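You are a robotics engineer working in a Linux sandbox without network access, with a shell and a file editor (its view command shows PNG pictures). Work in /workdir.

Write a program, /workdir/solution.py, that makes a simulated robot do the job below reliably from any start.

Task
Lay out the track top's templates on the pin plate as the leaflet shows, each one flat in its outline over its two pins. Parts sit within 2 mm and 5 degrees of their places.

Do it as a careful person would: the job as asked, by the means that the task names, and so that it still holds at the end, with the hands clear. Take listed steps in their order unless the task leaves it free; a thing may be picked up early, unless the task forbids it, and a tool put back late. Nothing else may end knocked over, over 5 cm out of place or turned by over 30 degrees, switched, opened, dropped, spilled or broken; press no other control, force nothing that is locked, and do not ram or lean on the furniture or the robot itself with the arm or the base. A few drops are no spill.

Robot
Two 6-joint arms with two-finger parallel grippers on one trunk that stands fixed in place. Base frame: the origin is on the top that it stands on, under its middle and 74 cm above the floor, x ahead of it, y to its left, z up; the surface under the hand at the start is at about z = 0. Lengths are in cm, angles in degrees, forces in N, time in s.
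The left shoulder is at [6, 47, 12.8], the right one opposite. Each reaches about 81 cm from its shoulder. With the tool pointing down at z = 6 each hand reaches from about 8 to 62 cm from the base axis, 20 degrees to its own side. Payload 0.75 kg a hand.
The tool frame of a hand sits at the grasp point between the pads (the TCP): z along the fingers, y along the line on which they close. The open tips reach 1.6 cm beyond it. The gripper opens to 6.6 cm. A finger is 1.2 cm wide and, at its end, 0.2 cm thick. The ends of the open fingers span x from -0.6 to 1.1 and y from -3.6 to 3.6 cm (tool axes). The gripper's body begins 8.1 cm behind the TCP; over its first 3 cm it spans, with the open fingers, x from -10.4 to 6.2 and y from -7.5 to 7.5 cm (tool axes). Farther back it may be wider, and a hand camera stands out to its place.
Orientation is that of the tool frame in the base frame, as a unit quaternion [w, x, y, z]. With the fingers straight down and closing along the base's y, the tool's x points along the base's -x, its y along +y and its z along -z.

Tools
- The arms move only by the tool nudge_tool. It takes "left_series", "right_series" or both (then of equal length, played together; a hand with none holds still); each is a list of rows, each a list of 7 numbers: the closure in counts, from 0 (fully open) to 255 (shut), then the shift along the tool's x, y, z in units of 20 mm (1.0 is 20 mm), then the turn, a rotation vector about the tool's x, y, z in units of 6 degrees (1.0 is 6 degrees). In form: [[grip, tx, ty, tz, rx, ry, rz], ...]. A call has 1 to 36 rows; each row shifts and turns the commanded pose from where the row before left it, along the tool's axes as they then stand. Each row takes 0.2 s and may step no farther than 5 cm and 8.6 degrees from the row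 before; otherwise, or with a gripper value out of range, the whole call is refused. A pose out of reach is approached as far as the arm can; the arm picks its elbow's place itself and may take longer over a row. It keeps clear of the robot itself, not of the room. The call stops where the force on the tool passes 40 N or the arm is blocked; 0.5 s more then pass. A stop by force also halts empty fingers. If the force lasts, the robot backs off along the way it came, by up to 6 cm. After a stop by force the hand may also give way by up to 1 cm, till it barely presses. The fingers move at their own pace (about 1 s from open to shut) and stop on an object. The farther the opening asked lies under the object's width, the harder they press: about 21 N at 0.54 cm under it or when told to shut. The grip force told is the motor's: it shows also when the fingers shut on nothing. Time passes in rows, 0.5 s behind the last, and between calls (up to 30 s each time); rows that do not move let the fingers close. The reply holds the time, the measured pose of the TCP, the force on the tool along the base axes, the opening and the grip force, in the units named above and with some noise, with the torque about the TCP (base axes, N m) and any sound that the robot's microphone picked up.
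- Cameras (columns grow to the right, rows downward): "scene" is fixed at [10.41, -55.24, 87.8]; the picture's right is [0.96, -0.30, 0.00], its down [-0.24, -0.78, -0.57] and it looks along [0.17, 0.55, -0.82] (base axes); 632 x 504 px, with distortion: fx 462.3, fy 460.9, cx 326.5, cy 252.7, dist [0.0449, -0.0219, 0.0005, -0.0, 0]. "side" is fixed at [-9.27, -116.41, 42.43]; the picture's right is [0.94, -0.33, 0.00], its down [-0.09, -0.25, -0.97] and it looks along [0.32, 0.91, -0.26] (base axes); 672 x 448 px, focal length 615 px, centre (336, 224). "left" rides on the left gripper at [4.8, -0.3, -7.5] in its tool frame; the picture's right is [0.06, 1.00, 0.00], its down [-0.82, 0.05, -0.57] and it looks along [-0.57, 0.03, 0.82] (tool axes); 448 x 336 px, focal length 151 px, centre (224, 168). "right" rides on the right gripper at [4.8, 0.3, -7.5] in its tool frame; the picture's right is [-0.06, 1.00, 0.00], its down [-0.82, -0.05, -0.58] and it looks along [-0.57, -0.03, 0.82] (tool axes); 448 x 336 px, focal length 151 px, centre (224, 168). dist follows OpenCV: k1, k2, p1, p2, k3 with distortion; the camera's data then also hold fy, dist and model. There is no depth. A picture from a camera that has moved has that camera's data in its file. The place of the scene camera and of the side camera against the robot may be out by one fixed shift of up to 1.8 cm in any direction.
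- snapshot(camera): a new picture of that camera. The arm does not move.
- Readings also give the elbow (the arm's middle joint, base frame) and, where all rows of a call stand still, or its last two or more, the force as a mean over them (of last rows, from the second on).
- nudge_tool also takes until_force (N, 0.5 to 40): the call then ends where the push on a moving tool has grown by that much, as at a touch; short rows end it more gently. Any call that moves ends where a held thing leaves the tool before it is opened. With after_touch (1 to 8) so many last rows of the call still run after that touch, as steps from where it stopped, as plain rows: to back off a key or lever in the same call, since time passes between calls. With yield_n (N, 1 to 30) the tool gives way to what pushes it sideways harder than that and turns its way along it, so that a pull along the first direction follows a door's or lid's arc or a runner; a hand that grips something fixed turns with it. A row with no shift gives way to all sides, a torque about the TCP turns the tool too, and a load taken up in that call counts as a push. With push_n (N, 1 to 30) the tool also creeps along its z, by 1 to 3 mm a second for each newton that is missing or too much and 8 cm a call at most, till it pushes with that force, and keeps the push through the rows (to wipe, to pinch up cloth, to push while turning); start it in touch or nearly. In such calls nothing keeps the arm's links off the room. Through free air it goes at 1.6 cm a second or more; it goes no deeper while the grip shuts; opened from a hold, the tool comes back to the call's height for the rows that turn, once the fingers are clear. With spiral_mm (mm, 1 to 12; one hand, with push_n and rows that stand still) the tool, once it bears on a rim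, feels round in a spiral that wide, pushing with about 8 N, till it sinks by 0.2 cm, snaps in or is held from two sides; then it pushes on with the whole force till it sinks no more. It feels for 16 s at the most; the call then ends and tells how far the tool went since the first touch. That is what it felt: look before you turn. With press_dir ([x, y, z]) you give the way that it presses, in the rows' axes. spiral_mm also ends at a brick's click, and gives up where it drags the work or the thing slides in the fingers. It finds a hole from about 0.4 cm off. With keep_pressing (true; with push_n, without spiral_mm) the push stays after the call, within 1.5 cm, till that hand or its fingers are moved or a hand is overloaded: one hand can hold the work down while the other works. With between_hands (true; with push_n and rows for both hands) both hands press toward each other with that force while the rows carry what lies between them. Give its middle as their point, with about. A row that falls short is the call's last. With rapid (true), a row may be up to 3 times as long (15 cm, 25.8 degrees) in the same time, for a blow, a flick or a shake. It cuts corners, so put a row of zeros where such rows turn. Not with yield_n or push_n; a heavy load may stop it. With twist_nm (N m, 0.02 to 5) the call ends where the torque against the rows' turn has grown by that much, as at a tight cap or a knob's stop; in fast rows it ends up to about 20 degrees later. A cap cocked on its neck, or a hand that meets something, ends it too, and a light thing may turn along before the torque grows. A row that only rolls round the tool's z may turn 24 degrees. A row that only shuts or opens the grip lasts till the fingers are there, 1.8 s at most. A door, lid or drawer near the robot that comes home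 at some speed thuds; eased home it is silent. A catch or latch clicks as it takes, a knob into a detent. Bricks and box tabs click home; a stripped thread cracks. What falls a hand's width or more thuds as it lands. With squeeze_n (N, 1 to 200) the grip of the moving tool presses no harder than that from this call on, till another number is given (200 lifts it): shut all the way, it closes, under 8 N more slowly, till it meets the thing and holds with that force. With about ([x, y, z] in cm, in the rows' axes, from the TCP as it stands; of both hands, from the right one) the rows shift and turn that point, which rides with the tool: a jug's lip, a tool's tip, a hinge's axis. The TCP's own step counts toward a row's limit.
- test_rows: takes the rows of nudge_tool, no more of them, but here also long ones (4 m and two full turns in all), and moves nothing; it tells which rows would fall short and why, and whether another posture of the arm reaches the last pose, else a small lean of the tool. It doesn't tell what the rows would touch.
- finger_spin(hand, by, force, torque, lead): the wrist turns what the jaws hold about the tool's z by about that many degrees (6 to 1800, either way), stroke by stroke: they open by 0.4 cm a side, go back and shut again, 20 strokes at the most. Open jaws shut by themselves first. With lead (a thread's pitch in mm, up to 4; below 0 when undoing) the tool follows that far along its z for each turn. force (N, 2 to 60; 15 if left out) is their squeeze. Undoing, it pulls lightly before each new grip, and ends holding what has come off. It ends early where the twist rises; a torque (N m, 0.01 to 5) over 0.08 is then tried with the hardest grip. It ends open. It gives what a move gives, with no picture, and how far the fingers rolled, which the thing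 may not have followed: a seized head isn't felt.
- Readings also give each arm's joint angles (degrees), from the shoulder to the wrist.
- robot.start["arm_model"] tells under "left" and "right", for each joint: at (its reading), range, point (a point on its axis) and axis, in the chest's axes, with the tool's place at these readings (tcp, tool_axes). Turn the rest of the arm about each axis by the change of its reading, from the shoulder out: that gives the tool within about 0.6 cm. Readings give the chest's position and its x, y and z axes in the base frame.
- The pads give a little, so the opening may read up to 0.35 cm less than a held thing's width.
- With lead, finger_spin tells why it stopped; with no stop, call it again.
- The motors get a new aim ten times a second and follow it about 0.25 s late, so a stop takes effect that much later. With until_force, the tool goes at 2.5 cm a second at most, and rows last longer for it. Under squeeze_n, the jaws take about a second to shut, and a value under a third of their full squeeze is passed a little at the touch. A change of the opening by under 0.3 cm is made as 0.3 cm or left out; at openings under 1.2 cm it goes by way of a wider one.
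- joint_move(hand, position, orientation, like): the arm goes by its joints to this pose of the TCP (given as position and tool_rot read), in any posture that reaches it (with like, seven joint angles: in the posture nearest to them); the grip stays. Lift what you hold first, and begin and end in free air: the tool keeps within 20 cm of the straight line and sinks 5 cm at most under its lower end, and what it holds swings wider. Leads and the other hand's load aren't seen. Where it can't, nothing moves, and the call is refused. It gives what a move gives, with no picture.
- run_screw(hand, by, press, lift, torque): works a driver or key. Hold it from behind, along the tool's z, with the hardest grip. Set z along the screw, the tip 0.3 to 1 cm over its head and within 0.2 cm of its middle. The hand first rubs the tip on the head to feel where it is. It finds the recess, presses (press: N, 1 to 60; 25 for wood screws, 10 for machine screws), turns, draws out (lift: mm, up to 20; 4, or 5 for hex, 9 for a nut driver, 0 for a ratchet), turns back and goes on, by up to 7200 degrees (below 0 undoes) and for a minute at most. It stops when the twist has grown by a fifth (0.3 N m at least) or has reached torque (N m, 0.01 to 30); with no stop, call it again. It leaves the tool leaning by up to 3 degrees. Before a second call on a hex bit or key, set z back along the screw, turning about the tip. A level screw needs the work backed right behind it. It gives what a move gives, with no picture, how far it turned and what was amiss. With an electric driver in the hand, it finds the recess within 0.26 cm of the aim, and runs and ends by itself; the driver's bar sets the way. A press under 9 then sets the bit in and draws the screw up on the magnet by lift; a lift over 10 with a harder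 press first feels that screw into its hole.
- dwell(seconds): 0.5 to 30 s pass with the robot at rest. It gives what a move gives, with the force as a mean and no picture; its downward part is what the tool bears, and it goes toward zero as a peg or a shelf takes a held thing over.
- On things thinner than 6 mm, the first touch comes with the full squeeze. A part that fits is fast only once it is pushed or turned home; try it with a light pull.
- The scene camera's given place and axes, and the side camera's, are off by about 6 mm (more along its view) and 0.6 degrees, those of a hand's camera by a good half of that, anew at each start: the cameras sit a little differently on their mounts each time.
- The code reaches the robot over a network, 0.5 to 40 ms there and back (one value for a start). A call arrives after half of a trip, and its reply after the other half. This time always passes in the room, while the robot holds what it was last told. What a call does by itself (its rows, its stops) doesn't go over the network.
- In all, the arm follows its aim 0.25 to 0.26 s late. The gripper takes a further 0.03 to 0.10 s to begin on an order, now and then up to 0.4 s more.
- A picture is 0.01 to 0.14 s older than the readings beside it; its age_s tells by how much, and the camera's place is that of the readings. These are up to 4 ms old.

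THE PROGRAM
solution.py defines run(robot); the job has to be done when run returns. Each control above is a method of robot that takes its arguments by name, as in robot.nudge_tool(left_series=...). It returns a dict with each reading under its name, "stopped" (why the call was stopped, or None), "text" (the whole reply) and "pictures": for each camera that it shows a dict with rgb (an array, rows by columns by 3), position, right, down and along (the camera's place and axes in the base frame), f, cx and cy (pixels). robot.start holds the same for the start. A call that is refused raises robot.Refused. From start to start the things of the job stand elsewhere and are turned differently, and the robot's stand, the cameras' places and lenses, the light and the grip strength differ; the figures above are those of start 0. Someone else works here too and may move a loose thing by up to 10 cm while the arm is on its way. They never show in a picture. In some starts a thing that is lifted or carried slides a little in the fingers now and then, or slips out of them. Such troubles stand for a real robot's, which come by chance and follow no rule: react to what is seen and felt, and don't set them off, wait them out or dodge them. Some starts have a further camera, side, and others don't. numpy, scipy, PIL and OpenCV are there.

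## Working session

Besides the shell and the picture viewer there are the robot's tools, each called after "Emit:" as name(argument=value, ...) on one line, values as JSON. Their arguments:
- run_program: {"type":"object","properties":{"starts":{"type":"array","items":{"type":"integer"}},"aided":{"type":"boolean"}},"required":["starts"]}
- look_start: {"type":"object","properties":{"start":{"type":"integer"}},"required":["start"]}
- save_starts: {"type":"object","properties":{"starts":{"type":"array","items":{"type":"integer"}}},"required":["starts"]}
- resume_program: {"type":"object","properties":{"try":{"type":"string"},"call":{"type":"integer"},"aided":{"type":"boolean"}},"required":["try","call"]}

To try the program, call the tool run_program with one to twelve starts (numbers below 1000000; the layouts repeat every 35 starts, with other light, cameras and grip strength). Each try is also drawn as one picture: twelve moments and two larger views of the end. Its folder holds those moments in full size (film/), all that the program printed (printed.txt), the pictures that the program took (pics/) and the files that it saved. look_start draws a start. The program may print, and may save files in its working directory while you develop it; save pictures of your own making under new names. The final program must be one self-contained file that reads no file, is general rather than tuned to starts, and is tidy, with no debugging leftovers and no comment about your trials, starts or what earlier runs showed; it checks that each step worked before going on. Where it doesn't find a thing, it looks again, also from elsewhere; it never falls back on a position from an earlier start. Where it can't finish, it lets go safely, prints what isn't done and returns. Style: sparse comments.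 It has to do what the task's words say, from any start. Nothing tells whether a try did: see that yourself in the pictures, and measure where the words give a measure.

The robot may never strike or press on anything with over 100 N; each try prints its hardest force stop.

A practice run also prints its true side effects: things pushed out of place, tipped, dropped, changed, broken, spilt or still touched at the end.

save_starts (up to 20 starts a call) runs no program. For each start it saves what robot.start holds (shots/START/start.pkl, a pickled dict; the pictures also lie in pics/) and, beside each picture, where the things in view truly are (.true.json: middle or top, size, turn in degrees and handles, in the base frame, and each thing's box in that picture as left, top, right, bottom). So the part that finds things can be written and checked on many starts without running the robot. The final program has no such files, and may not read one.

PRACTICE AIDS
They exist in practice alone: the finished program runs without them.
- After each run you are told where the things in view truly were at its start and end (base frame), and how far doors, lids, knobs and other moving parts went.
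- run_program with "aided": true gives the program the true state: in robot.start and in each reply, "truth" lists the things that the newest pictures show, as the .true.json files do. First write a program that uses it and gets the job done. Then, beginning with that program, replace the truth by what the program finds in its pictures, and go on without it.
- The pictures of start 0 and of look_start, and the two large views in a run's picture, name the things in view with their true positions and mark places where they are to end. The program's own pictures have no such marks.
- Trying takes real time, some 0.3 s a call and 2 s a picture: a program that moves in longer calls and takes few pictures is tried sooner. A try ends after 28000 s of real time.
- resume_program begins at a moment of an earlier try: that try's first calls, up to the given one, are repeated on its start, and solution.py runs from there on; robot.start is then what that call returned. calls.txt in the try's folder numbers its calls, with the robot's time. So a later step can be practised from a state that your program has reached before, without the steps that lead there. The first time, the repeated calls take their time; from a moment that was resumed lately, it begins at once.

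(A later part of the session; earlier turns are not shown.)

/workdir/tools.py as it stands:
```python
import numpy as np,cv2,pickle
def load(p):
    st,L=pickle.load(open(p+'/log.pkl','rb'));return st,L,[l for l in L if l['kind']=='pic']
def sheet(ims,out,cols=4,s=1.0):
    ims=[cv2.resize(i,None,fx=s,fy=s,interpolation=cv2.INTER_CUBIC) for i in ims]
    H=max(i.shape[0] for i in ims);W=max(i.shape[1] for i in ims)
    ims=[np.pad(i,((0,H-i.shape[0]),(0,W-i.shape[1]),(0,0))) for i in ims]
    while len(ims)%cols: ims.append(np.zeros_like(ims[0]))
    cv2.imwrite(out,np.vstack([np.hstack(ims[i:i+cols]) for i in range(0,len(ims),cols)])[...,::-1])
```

View /workdir/v/a.png

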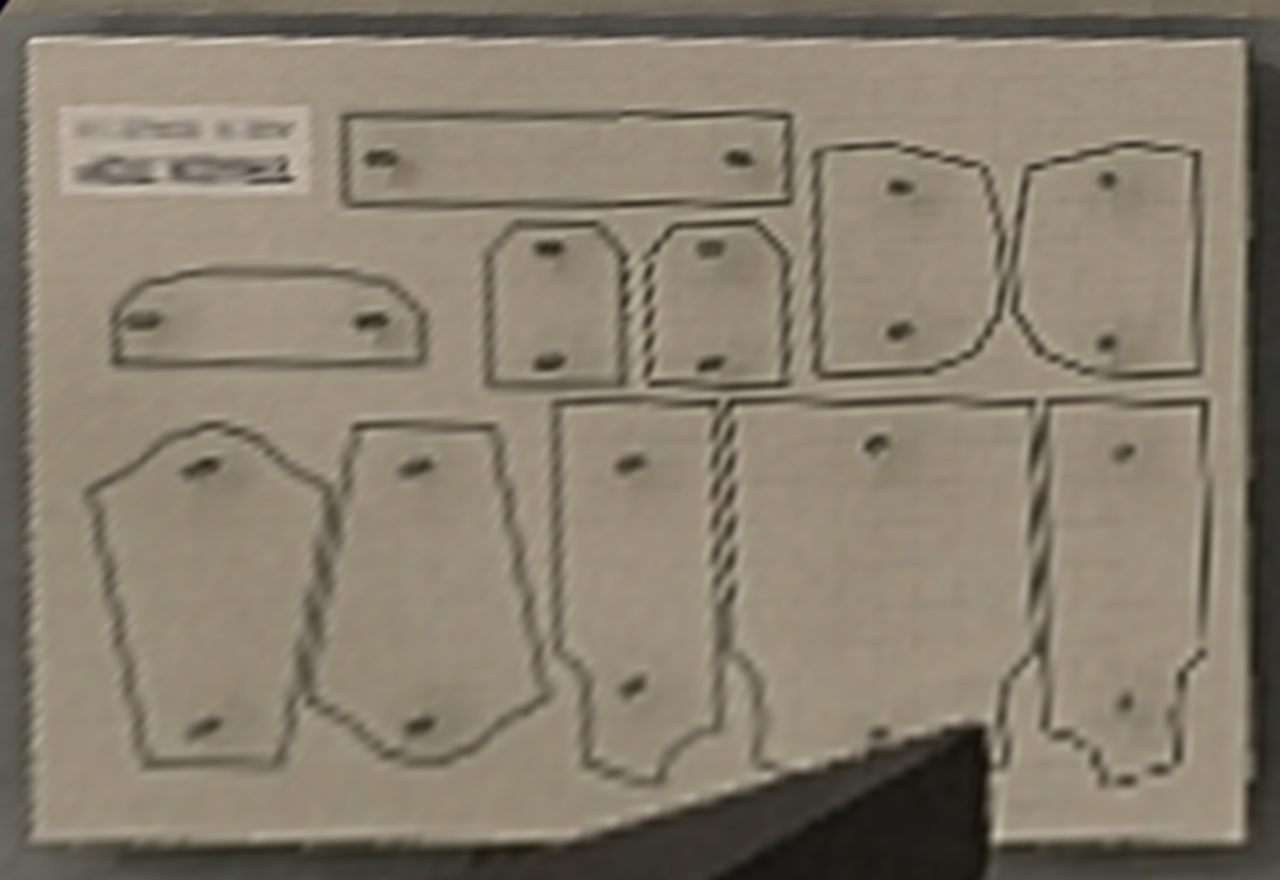

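```bash
cd /workdir; cat > geo.py <<'E'
import numpy as np,cv2,pickle
from scipy.spatial.transform import Rotation as Rot
from scipy.ndimage import map_coordinates
def rv(v): return cv2.Rodrigues(np.asarray(v,float))[0]
def lg(R): return Rot.from_matrix(R).as_rotvec()
def T(R,p):
    M=np.eye(4);M[:3,:3]=R;M[:3,3]=p;return M
def camT(pic):
    R=np.array([pic['right'],pic['down'],pic['along']]).T
    u,_,v=np.linalg.svd(R);return T(u@v,pic['position'])
F=151.4;C=np.array([223.5,167.5])
def proj(X): return X[...,:2]/np.maximum(X[...,2:],.5)*F+C
def app(M,X): return X@M[:3,:3].T+M[:3,3]
def samp(im,uv): return cv2.remap(im,uv[...,0].astype(np.float32),uv[...,1].astype(np.float32),cv2.INTER_LINEAR,borderMode=cv2.BORDER_REPLICATE)
raw={
'hem':[(345,116),(791,116),(791,204),(345,204)],
'collar':[(115,364),(115,314),(150,284),(210,270),(330,270),(390,284),(424,314),(424,364)],
'pocketA':[(489,384),(489,256),(516,224),(598,224),(626,256),(626,384)],
'pocketB':[(651,384),(651,256),(678,224),(760,224),(788,256),(788,384)],
'hoodA':[(818,375),(818,153),(890,146),(985,167),(1003,250),(1000,312),(975,354),(925,373)],
'hoodB':[(1199,375),(1199,153),(1127,146),(1032,167),(1014,250),(1017,312),(1042,354),(1092,373)],
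'sleeveA':[(147,764),(91,492),(150,460),(185,433),(213,426),(242,433),(275,460),(331,492),(281,764)],
'sleeveB':[(358,427),(306,698),(362,731),(396,757),(426,764),(456,757),(490,731),(546,696),(494,427)],
'frontA':[(558,402),(558,650),(582,680),(590,765),(660,785),(675,750),(718,728),(718,402)],
'back':[(731,402),(731,650),(755,680),(763,765),(830,785),(850,765),(915,765),(935,785),(1000,765),(1008,680),(1034,650),(1034,402)],
'frontB':[(1206,402),(1206,650),(1182,680),(1174,765),(1104,785),(1089,750),(1046,728),(1046,402)]}
POLY={k:np.array([(r/40-11,c/40-16) for c,r in v]) for k,v in raw.items()}
def samples(polys,step=.35,margin=.12):
    P=[];D=[];I=[]
    for k,p in polys.items():
        for i in range(len(p)):
            a,b=p[i],p[(i+1)%len(p)];L=np.linalg.norm(b-a);n=max(1,int((L-2*margin)/step))
            for t in (margin+(np.arange(n)+.5)/n*(L-2*margin))/L:
                P.append([*(a+t*(b-a)),0]);D.append([*(b-a)/L,0]);I.append((k,i,t))
    return np.array(P),np.array(D),I
def ridge(rgb):
    g=np.log(rgb.astype(np.float32).mean(2)+8)
    cl=cv2.morphologyEx(g,cv2.MORPH_CLOSE,np.ones((5,5),np.uint8))
    r=cl-g
    mx=rgb.max(2).astype(np.float32);sat=(mx-rgb.min(2))/(mx+8)
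    bright=np.percentile(g,85)
    ok=(cl>bright-.6)&(cv2.blur(sat,(3,3))<.36)
    ok=cv2.erode(ok.astype(np.uint8),np.ones((3,3),np.uint8))>0
    return r*ok,ok
def measure(r,M,P,D,rng):
    X=app(M,P);uv=proj(X);t=proj(X+.01*D@M[:3,:3].T)-uv;t/=np.linalg.norm(t,axis=1)[:,None]+1e-12
    n=np.c_[-t[:,1],t[:,0]]
    vis=(X[:,2]>2)&(uv[:,0]>3)&(uv[:,0]<444)&(uv[:,1]>3)&(uv[:,1]<332)
    s=np.arange(-rng-1,rng+1.01,.5)
    pr=sum(samp(r,uv[:,None]+n[:,None]*s[None,:,None]+k*t[:,None]) for k in(-1,0,1))/3
    pr=cv2.GaussianBlur(pr,(5,1),1.0)
    pk=(pr[:,1:-1]>pr[:,:-2])&(pr[:,1:-1]>=pr[:,2:])&(pr[:,1:-1]>.09)
    j=np.argmin(np.where(pk,np.abs(s[1:-1]),99),1)+1;i=np.arange(len(P))
    ok=vis&pk[i,j-1]
    a,b,c=pr[i,j-1],pr[i,j],pr[i,j+1]
    off=s[j]+.25*(a-c)/np.minimum(a-2*b+c,-1e-6)
    return ok,uv+n*off[:,None],n,vis
def jac(X,n):
    g=np.c_[n*F/X[:,2:],-(n*X[:,:2]).sum(1)*F/X[:,2]**2]
    return np.c_[np.cross(X,g),g]
def refine(r,M,P,D,rs=(6,5,4,3,2,1.5,1.5)):
    for rng in rs:
        ok,q,n,vis=measure(r,M,P,D,rng)
        if ok.sum()<15: return M,0,9
        for it in range(3):
            X=app(M,P[ok]);e=((q[ok]-proj(X))*n[ok]).sum(1);J=jac(X,n[ok])
            w=1/(1+(e/(rng*.3))**2)
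            d=np.linalg.solve(J.T@(J*w[:,None])+np.diag([300]*3+[1]*3),J.T@(w*e))
            M=T(rv(d[:3]),d[3:])@M
    return M,int((abs(e)<.6).sum()),np.median(abs(e))
def locate(rgb,M0,P,D):
    r,ok=ridge(rgb)
    b=cv2.GaussianBlur(np.minimum(r,.3)*(r>.08),(0,0),2.0)
    b-=cv2.GaussianBlur(b,(0,0),6)
    g=np.radians(np.arange(-10,10.1,1.0));gz=np.radians(np.arange(-8,8.1,2))
    W=np.array(np.meshgrid(g,g,gz)).reshape(3,-1).T
    Rs=Rot.from_rotvec(W).as_matrix()
    X=app(M0,P[::2]);X=X[X[:,2]>3]
    uv=proj(np.einsum('kij,nj->kni',Rs,X))
    sc=cv2.remap(b,uv[...,0].astype(np.float32),uv[...,1].astype(np.float32),cv2.INTER_NEAREST).sum(1)
    best=None;seen=[]
    for k in np.argsort(-sc):
        if any(np.linalg.norm(W[k]-s)<.05 for s in seen): continue
        seen.append(W[k])
        res=refine(r,T(Rs[k],[0,0,0])@M0,P,D)
        if best is None or res[1]>best[1]: best=res
        if len(seen)>=8: break
    return best
E
cat > reg.py <<'E'
from geo import *
from tools import *
P3,D3,I=samples(POLY)
out=[]
for s in (0,9,5):
    st,L,P=load(f'runs/004_start{s}')
    for p in P:
        if p['tag'] not in('plate','rand'): continue
        Cm=camT(p['pic']);W=T(np.eye(3),[31,.5,1.9])
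        M0=np.linalg.inv(Cm)@W
        M,n,e=locate(p['pic']['rgb'],M0,P3,D3)
        Ct=W@np.linalg.inv(M)
        print(s,p['h'],p['tag'],n,round(e,2),np.round(Ct[:3,3]-Cm[:3,3],2),np.round(np.degrees(lg(Ct[:3,:3]@Cm[:3,:3].T)),1),p['r'][p['h']+'_joint angles'])
        out.append(dict(s=s,p=p,M=M,n=n,e=e))
pickle.dump(out,open('reg.pkl','wb'))
E
time python3 reg.py | head -70
```

```text
0 left plate 360 0.15 [0.34 0.51 0.53] [ 0.4  2.2 -0.2] [56.3, 19.2, 0.0, 91.4, 10.1, 76.1, 53.0]
0 left plate 435 0.15 [0.43 0.5  0.49] [ 0.1  2.4 -0.3] [50.4, 25.7, 0.0, 80.9, 9.4, 81.2, 48.2]
0 left plate 329 0.17 [0.38 0.51 0.49] [-0.1  2.2 -0.4] [45.3, 33.9, 0.0, 67.2, 8.7, 87.4, 44.1]
0 left plate 410 0.13 [0.45 0.54 0.55] [ 0.4  2.2 -0.3] [60.9, 32.7, 0.0, 71.9, 10.2, 83.0, 59.2]
0 left plate 446 0.14 [0.48 0.59 0.58] [ 0.2  2.4 -0.5] [55.6, 37.6, 0.0, 60.6, 9.8, 88.8, 55.0]
0 left plate 392 0.13 [0.46 0.61 0.6 ] [ 0.4  2.  -0.6] [64.0, 43.9, 0.0, 49.3, 10.4, 92.2, 64.0]
0 left plate 375 0.13 [0.49 0.6  0.59] [ 0.5  2.1 -0.5] [67.9, 41.6, 0.0, 56.8, 10.6, 88.0, 67.1]
0 left rand 174 0.08 [0.37 0.6  0.46] [0.5 2.3 0.1] [55.5, 22.3, 0.0, 92.0, -0.9, 74.5, 15.9]
0 left rand 348 0.13 [0.27 0.57 0.26] [0.6 2.  0.2] [57.6, 22.3, 0.0, 85.8, -5.8, 65.8, 69.6]
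0 left rand 289 0.16 [0.42 0.45 0.27] [ 0.4  2.4 -0. ] [60.3, 25.5, 0.0, 77.1, -2.6, 79.6, 120.5]
0 left rand 330 0.15 [0.6  0.37 0.19] [ 0.3  2.3 -0.1] [60.0, 25.6, 0.0, 83.7, 4.5, 68.1, 157.9]
0 left rand 219 0.13 [0.39 0.24 0.25] [0.7 2.4 0.1] [53.7, 12.1, 0.0, 97.2, 3.0, 69.3, 112.6]
0 left rand 363 0.13 [0.22 0.53 0.23] [1.  1.9 0.4] [62.2, 9.6, 0.0, 106.3, -6.4, 61.5, 75.2]
0 left rand 395 0.1 [0.39 0.66 0.31] [ 0.7  2.2 -0. ] [55.5, 16.6, 0.0, 89.8, -2.1, 66.6, 16.1]
0 left rand 501 0.16 [0.5  0.76 0.27] [0.8 1.9 0.2] [65.4, 15.2, 0.0, 94.4, -4.8, 71.2, -22.9]
0 left rand 223 0.08 [0.72 0.67 0.03] [0.4 2.3 0.1] [56.9, 21.5, 0.0, 87.2, -5.5, 66.4, -81.3]
0 left rand 286 0.15 [ 0.78  0.53 -0.05] [0.3 2.3 0.2] [54.9, 18.0, 0.0, 98.5, -1.8, 58.0, -124.4]
0 left rand 314 0.12 [0.64 0.67 0.08] [0.6 2.  0.3] [64.3, 12.1, 0.0, 99.4, -6.5, 71.1, -73.7]
0 left rand 487 0.13 [0.55 0.76 0.32] [0.8 2.  0.2] [66.5, 15.5, 0.0, 93.8, -5.9, 74.2, -22.3]
0 left rand 382 0.11 [0.37 0.62 0.42] [0.7 2.  0.1] [62.4, 20.8, 0.0, 84.9, -2.7, 83.1, 22.3]
0 left rand 338 0.14 [0.29 0.54 0.26] [0.6 2.1 0.2] [57.4, 23.4, 0.0, 83.2, -6.4, 68.5, 69.1]
0 left rand 186 0.08 [0.53 0.31 0.31] [ 0.1  2.9 -0.1] [49.6, 23.2, 0.0, 82.0, 3.8, 79.1, 108.2]
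0 left rand 156 0.12 [0.52 0.31 0.17] [0.3 2.3 0. ] [56.2, 15.3, 0.0, 104.0, 7.8, 59.3, 151.8]
0 left rand 290 0.19 [0.4  0.44 0.27] [0.5 2.3 0.1] [62.8, 25.6, 0.0, 78.3, -3.6, 80.2, 124.0]
0 left rand 333 0.15 [0.33 0.5  0.42] [0.7 2.1 0.1] [61.6, 25.5, 0.0, 87.5, 1.1, 70.7, 71.3]
0 left rand 358 0.12 [0.44 0.64 0.44] [ 0.2  2.3 -0.1] [53.4, 25.3, 0.0, 82.5, 3.4, 77.8, 12.7]
0 left rand 286 0.16 [0.53 0.7  0.32] [0.7 2.1 0.3] [63.4, 25.5, 0.0, 87.0, -7.7, 74.1, -24.3]
0 left rand 339 0.15 [0.81 0.65 0.16] [0.5 2.3 0.1] [65.4, 30.5, 0.0, 75.3, -3.6, 78.3, -73.4]
0 left rand 382 0.11 [ 0.83  0.55 -0.  ] [0.3 2.6 0. ] [60.8, 23.8, 0.0, 83.4, -0.4, 75.4, -119.0]
0 left rand 298 0.09 [0.7  0.6  0.01] [0.2 2.3 0. ] [52.6, 22.6, 0.0, 88.9, 0.7, 67.5, -87.8]
0 left rand 466 0.17 [0.58 0.74 0.27] [ 0.6  2.1 -0. ] [62.4, 22.8, 0.0, 88.7, 2.3, 67.6, -28.5]
0 right plate 316 0.14 [ 0.29 -0.33  0.59] [-0.4  1.2 -3. ] [57.1, 20.1, 0.0, 89.3, 9.9, 76.8, 54.3]
0 right plate 402 0.15 [ 0.34 -0.32  0.65] [-0.3  1.5 -2.9] [51.2, 26.8, 0.0, 78.7, 9.4, 81.7, 49.2]
0 right plate 302 0.18 [ 0.42 -0.31  0.65] [-0.2  1.6 -2.7] [46.1, 35.1, 0.0, 64.6, 9.0, 88.2, 45.2]
0 right plate 399 0.14 [ 0.42 -0.36  0.6 ] [-0.5  1.3 -2.8] [61.4, 34.1, 0.0, 69.2, 10.4, 83.8, 59.7]
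0 right plate 486 0.17 [ 0.45 -0.34  0.62] [-0.4  1.5 -2.7] [55.9, 39.4, 0.0, 56.7, 10.0, 90.1, 55.4]
0 right plate 379 0.13 [ 0.45 -0.39  0.58] [-0.5  1.3 -2.6] [64.4, 45.8, 0.0, 44.9, 10.6, 93.9, 64.6]
0 right plate 380 0.14 [ 0.45 -0.37  0.54] [-0.6  1.2 -2.7] [68.3, 43.6, 0.0, 52.8, 10.8, 89.5, 67.6]
0 right rand 316 0.12 [ 0.17 -0.42  0.58] [ 0.2  1.5 -3. ] [51.5, 23.6, 0.0, 79.5, -0.5, 80.5, 11.6]
0 right rand 242 0.19 [ 0.26 -0.59  0.45] [-0.2  2.2 -3. ] [54.8, 26.1, 0.0, 83.1, 3.8, 72.1, -36.4]
0 right rand 294 0.19 [ 0.3  -0.68  0.36] [-0.9  2.3 -3. ] [62.0, 15.0, 0.0, 95.1, 2.3, 65.7, -78.5]
0 right rand 294 0.17 [ 0.37 -0.68  0.31] [-1.1  2.1 -3. ] [56.8, 10.1, 0.0, 106.7, 6.5, 60.9, -126.1]
0 right rand 233 0.15 [ 0.31 -0.65  0.39] [-1.   2.1 -3.2] [60.4, 16.8, 0.0, 97.7, 2.5, 68.6, -80.9]
0 right rand 278 0.15 [ 0.1  -0.59  0.46] [-0.2  1.7 -3.3] [57.4, 14.7, 0.0, 97.6, -2.1, 71.1, -32.3]
0 right rand 227 0.1 [ 0.07 -0.55  0.4 ] [ 0.5  1.4 -3. ] [65.7, 18.4, 0.0, 86.4, -9.3, 73.9, 28.4]
0 right rand 286 0.14 [ 0.23 -0.41  0.45] [ 0.1  1.2 -3.1] [60.3, 18.6, 0.0, 93.9, -2.1, 67.3, 71.0]
0 right rand 253 0.2 [ 0.31 -0.46  0.36] [-0.3  0.6 -2.9] [64.9, 18.6, 0.0, 86.5, -0.7, 80.0, 125.0]
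0 right rand 63 0.15 [ 0.36 -0.22  0.26] [-2.2  0.7 -2.2] [56.3, 18.5, 0.0, 98.8, 6.6, 69.0, 153.4]
0 right rand 146 0.31 [ 0.28 -0.23  0.42] [-1.   0.8 -3.1] [56.5, 13.8, 0.0, 99.1, 5.7, 67.6, 114.2]
0 right rand 384 0.21 [ 0.25 -0.35  0.48] [ 0.   1.2 -3. ] [59.7, 32.1, 0.0, 69.7, -2.0, 76.9, 70.3]
0 right rand 189 0.08 [ 0.13 -0.47  0.45] [ 0.2  1.3 -3.1] [67.3, 24.3, 0.0, 83.9, -5.5, 73.4, 29.2]
0 right rand 189 0.25 [ 0.14 -0.63  0.43] [ 0.1  2.1 -2.9] [53.5, 19.3, 0.0, 91.3, -1.7, 64.9, -35.9]
0 right rand 387 0.12 [ 0.3  -0.62  0.33] [-0.9  2.2 -2.9] [65.0, 22.1, 0.0, 80.2, -1.9, 73.3, -74.3]
0 right rand 365 0.14 [ 0.51 -0.59  0.22] [-1.   2.2 -3. ] [61.4, 30.0, 0.0, 76.2, -2.1, 71.1, -118.2]
0 right rand 170 0.19 [ 0.3  -0.62  0.36] [-0.9  2.  -3.3] [59.4, 16.9, 0.0, 100.3, 0.5, 68.9, -81.2]
0 right rand 235 0.15 [ 0.18 -0.62  0.4 ] [-0.3  2.1 -3. ] [60.9, 25.6, 0.0, 85.9, 7.2, 66.2, -32.5]
0 right rand 344 0.11 [ 0.22 -0.39  0.58] [-0.   1.4 -3. ] [59.6, 26.2, 0.0, 73.8, -1.9, 87.7, 19.2]
0 right rand 126 0.2 [ 0.14 -0.37  0.51] [ 0.1  1.1 -3.3] [53.1, 18.9, 0.0, 99.1, -4.8, 58.1, 64.9]
0 right rand 145 0.18 [ 0.3  -0.47  0.29] [-0.2  0.6 -3.1] [65.4, 17.8, 0.0, 98.3, -5.6, 64.6, 127.4]
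0 right rand 160 0.26 [ 0.42 -0.32  0.3 ] [-1.1  0.9 -2.7] [56.5, 24.9, 0.0, 80.1, -4.0, 80.9, 156.7]
0 right rand 261 0.2 [ 0.36 -0.39  0.33] [-0.1  0.9 -3.1] [63.0, 28.5, 0.0, 76.9, -10.6, 73.4, 125.9]
0 right rand 471 0.13 [ 0.17 -0.37  0.44] [ 0.1  1.3 -3.2] [60.2, 16.1, 0.0, 92.8, -0.1, 63.7, 70.1]
9 left plate 368 0.14 [-0.12 -0.03  0.07] [-0.4  0.9  1.7] [55.9, 18.5, 0.0, 91.7, 10.3, 76.3, 52.9]
9 left plate 451 0.14 [-0.01  0.02  0.04] [-0.5  1.1  1.5] [50.3, 25.5, 0.0, 81.0, 9.8, 80.8, 48.1]
9 left plate 343 0.16 [-0.06  0.07  0.03] [-0.6  0.9  1.5] [45.3, 33.4, 0.0, 67.3, 9.1, 87.5, 44.3]
9 left plate 403 0.14 [-0.1   0.02  0.06] [-0.3  0.9  1.6] [60.8, 32.3, 0.0, 72.3, 10.4, 83.0, 58.9]
9 left plate 451 0.16 [-0.04  0.08  0.1 ] [-0.6  1.1  1.4] [55.6, 37.9, 0.0, 59.2, 10.0, 89.4, 54.9]
9 left plate 396 0.13 [-0.1   0.07  0.11] [-0.4  0.9  1.4] [64.1, 43.2, 0.0, 49.7, 10.5, 92.0, 63.9]
9 left plate 369 0.13 [-0.11  0.05  0.08] [-0.3  0.9  1.4] [67.7, 41.8, 0.0, 56.2, 10.8, 88.5, 66.9]
9 left rand 177 0.08 [-0.1   0.1   0.02] [-0.4  0.9  1.8] [55.7, 22.4, 0.0, 92.5, -0.9, 74.3, 15.9]Traceback (most recent call last):
  File "/workdir/reg.py", line 13, in <module>
    print(s,p['h'],p['tag'],n,round(e,2),np.round(Ct[:3,3]-Cm[:3,3],2),np.round(np.degrees(lg(Ct[:3,:3]@Cm[:3,:3].T)),1),p['r'][p['h']+'_joint angles'])
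    ~~~~~^^^^^^^^^^^^^^^^^^^^^^^^^^^^^^^^^^^^^^^^^^^^^^^^^^^^^^^^^^^^^^^^^^^^^^^^^^^^^^^^^^^^^^^^^^^^^^^^^^^^^^^^^^^^^^^^^^^^^^^^^^^^^^^^^^^^^^^^^^^^^^^
BrokenPipeError: [Errno 32] Broken pipe

real	0m37.605s
user	0m32.531s
sys	0m1.814s
```

```bash
cd /workdir; python3 reg.py > reg.txt; awk '$4<120' reg.txt; cat > mosaic.py <<'E'
from geo import *
import sys
def mosaic(out,S=60,z=0,pw=6):
    yy,xx=np.meshgrid(np.arange(32*S)/S-16,np.arange(22*S)/S-11)
    G=np.dstack([xx,yy,0*xx+z]).astype(np.float32)
    acc=np.zeros(G.shape[:2]);ws=acc.copy()
    for o in out:
        if o['n']<150: continue
        rgb=o['p']['pic']['rgb'];g=rgb.astype(np.float32).mean(2)
        cl=cv2.morphologyEx(g,cv2.MORPH_CLOSE,np.ones((7,7),np.uint8))
        br=np.percentile(g,85)
        ok=cv2.erode((cl>br*.36).astype(np.uint8),np.ones((7,7),np.uint8)).astype(np.float32)
        ok[:2]=0;ok[-2:]=0;ok[:,:2]=0;ok[:,-2:]=0
        X=app(o['M'].astype(np.float32),G);uv=proj(X).astype(np.float32)
        cam=np.linalg.inv(o['M'])[:3,3]
        d=np.linalg.norm(X,axis=2)
        res=(cam[2]/np.maximum(X[...,2],1)**3*100)
        w=samp(ok,uv)*(X[...,2]>2)*np.minimum(res,1.5)**2*(cam[2]/d)**pw
        acc+=w*cv2.remap(g/br,uv[...,0],uv[...,1],cv2.INTER_CUBIC);ws+=w
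    return np.clip(acc/(ws+1e-12)*200,0,255).astype(np.uint8)
if __name__=='__main__':
    out=pickle.load(open('reg.pkl','rb'))
    cv2.imwrite('v/a.png',mosaic(out))
E
python3 mosaic.py
```

```text
0 right rand 63 0.15 [ 0.36 -0.22  0.26] [-2.2  0.7 -2.2] [56.3, 18.5, 0.0, 98.8, 6.6, 69.0, 153.4]
9 right rand 63 0.09 [-0.03  0.68  0.27] [-2.6  1.4  1.8] [56.1, 18.7, 0.0, 98.8, 6.2, 69.1, 153.3]
5 right rand 97 0.29 [-0.86  0.94 -0.12] [ 0.8 -4.1  5.1] [56.3, 18.9, 0.0, 98.5, 6.5, 69.5, 153.4]
```

View /workdir/v/a.png

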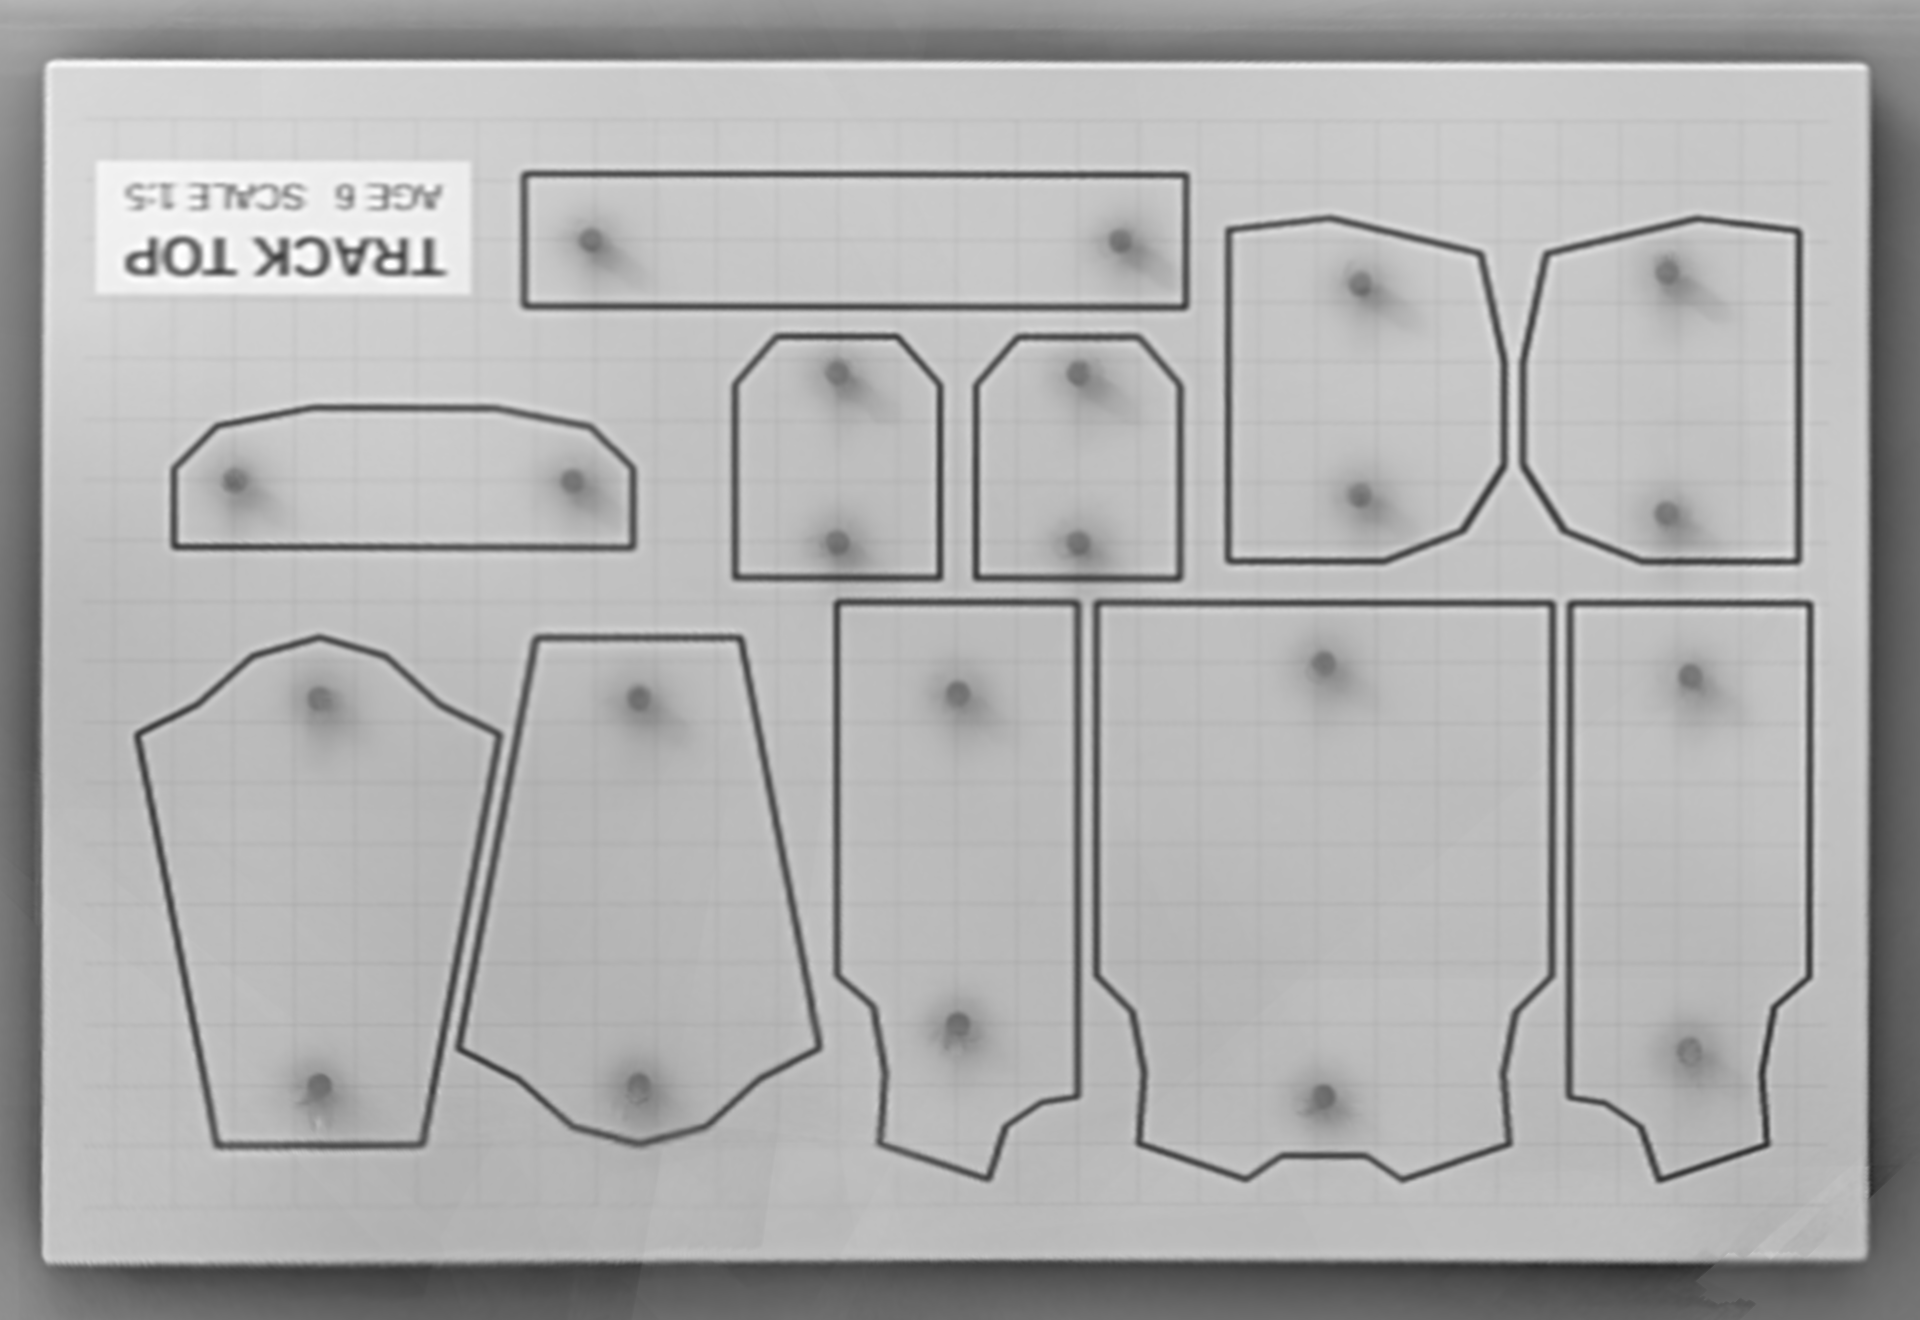

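```bash
cd /workdir; cat > model.py <<'E'
import numpy as np
def mirror(h): return h+[(x,-y) for x,y in h[::-1] if y]
def flip(p): return [(x,-y) for x,y in p[::-1]]
FRONT=[(-4.8,-2),(1.4,-2),(1.9,-1.4),(3,-1.2),(4.2,-1.3),(4.8,.5),(3.9,.8),(3.5,1.4),(3.4,2),(-4.8,2)]
BACK=mirror([(-4.8,-3.8),(1.4,-3.8),(2,-3.2),(3,-3),(4.2,-3.1),(4.8,-1.3),(4.4,-.7)])
SLEEVE=mirror([(-4.2,-1.7),(2.6,-3),(3.1,-2),(3.9,-1.1),(4.2,0)])
HOOD=[(-2.6,-2.2),(2.9,-2.2),(2.9,.4),(2.4,1.7),(1.3,2.4),(-.4,2.4),(-2.2,2),(-2.8,-.5)]
POCKET=mirror([(-2,-1),(-1.2,-1.7),(2,-1.7)])
COLLAR=[(-3.8,-1.1),(3.8,-1.1),(3.8,.2),(3.1,.9),(1.5,1.2),(-1.5,1.2),(-3.1,.9),(-3.8,.2)]
HEM=mirror([(-5.5,-1.1),(5.5,-1.1)])
KINDS={'frontA':(FRONT,(-3.3,2.2)),'frontB':(flip(FRONT),(-3.6,2.6)),'back':(BACK,(-3.8,3.4)),'sleeve':(SLEEVE,(-3.2,3.2)),
'hoodA':(HOOD,(-1.7,1.8)),'hoodB':(flip(HOOD),(-1.9,2.1)),'pocket':(POCKET,(-1.4,1.4)),'collar':(COLLAR,(-2.8,2.8)),'hem':(HEM,(-4.4,4.4))}
SLOTS=[('frontB',3.8,12.2,0),('back',3.8,6.1,0),('frontA',3.8,0,0),('sleeve',3.8,-5.3,0),('sleeve',3.8,-10.6,180),
('hoodB',-4.6,11.8,0),('hoodA',-4.6,6.7,0),('pocket',-3.4,2,0),('pocket',-3.4,-2,0),('hem',-7,-1.7,90),('collar',-3,-9.2,90)]
def place(p,x,y,a):
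    c,s=np.cos(np.radians(a)),np.sin(np.radians(a));return np.array(p)@np.array([[c,s],[-s,c]])+[x,y]
POLY={i:place(KINDS[k][0],x,y,a) for i,(k,x,y,a) in enumerate(SLOTS)}
PINS={i:place([(u,0) for u in KINDS[k][1]],x,y,a) for i,(k,x,y,a) in enumerate(SLOTS)}
E
cat > ba.py <<'E'
import geo
from geo import *
from model import POLY,PINS
from mosaic import mosaic
from collections import defaultdict
P3,D3,I=samples(POLY)
out=pickle.load(open('reg.pkl','rb'))
R=[ridge(o['p']['pic']['rgb'])[0] for o in out]
for f,cx,cy in [(151.4,223.5,167.5),(151.4,224,168),(151.4,223,167),(152.4,223.5,167.5),(150.4,223.5,167.5)]:
    geo.F=f;geo.C[:]=cx,cy
    es=[]
    for o,r in zip(out[::3],R[::3]):
        M,n,e=refine(r,o['M'],P3,D3,(3,2,1.5,1.5));es.append(e)
    print(f,cx,cy,np.mean(es))
geo.F=151.4;geo.C[:]=223.5,167.5
E_=defaultdict(list)
for o,r in zip(out,R):
    o['M'],o['n'],o['e']=refine(r,o['M'],P3,D3,(3,2,1.5,1.5))
    ok,q,n,vis=measure(r,o['M'],P3,D3,1.5)
    Mi=np.linalg.inv(o['M']);d=np.c_[(q-C)/F,np.ones(len(q))]@Mi[:3,:3].T
    W=Mi[:3,3]-d*Mi[2,3]/d[:,2:];off=np.cross(D3,W-P3)[:,2]
    near=app(o['M'],P3)[:,2]<16
    for j in np.where(ok&near)[0]: E_[I[j][:2]].append(off[j])
for k in range(11): print(k,[round(float(np.median(E_[k,i]))*10,2) for i in range(len(POLY[k]))])
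pickle.dump(out,open('reg2.pkl','wb'))
im=cv2.cvtColor(mosaic(out),cv2.COLOR_GRAY2BGR)
for k in POLY:
    cv2.polylines(im,[np.round((POLY[k][:,::-1]+[16,11])*60*16).astype(np.int32)],True,(0,0,255),1,cv2.LINE_AA,4)
    for p in PINS[k]: cv2.circle(im,tuple(np.round((p[::-1]+[16,11])*60*16).astype(int).tolist()),12*16,(0,255,0),1,cv2.LINE_AA,4)
cv2.imwrite('v/a.png',im)
E
python3 ba.py
```

```text
151.4 223.5 167.5 0.054956843784511135
151.4 224 168 0.06400109519806178
151.4 223 167 0.06213227344661851
152.4 223.5 167.5 0.06130586074471989
150.4 223.5 167.5 0.0600338566766558
0 [-0.03, -0.09, -0.07, -0.02, -0.01, -0.08, -0.14, -0.06, 0.03, -0.03]
1 [0.06, 0.03, 0.02, 0.06, 0.05, 0.0, 0.02, 0.07, 0.01, 0.01, -0.03, -0.01, -0.05, -0.02]
2 [-0.04, -0.04, -0.06, -0.01, 0.03, -0.01, -0.03, -0.08, 0.06, -0.01]
3 [-0.01, 0.0, -0.02, -0.0, -0.02, -0.07, -0.03, 0.0, -0.04]
4 [0.02, 0.02, 0.03, -0.02, 0.0, 0.01, -0.03, -0.0, 0.03]
5 [-0.01, 0.01, 0.1, 0.05, -0.0, -0.03, 0.02, 0.05]
6 [0.02, -0.04, -0.02, -0.05, 0.03, -0.03, 0.01, 0.07]
7 [-0.05, -0.0, 0.03, -0.01, -0.06, -0.04]
8 [-0.04, 0.03, 0.03, -0.03, -0.02, -0.04]
9 [-0.01, 0.06, 0.01, -0.02]
10 [-0.03, -0.06, -0.03, -0.0, -0.03, 0.0, 0.05, -0.01]
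```

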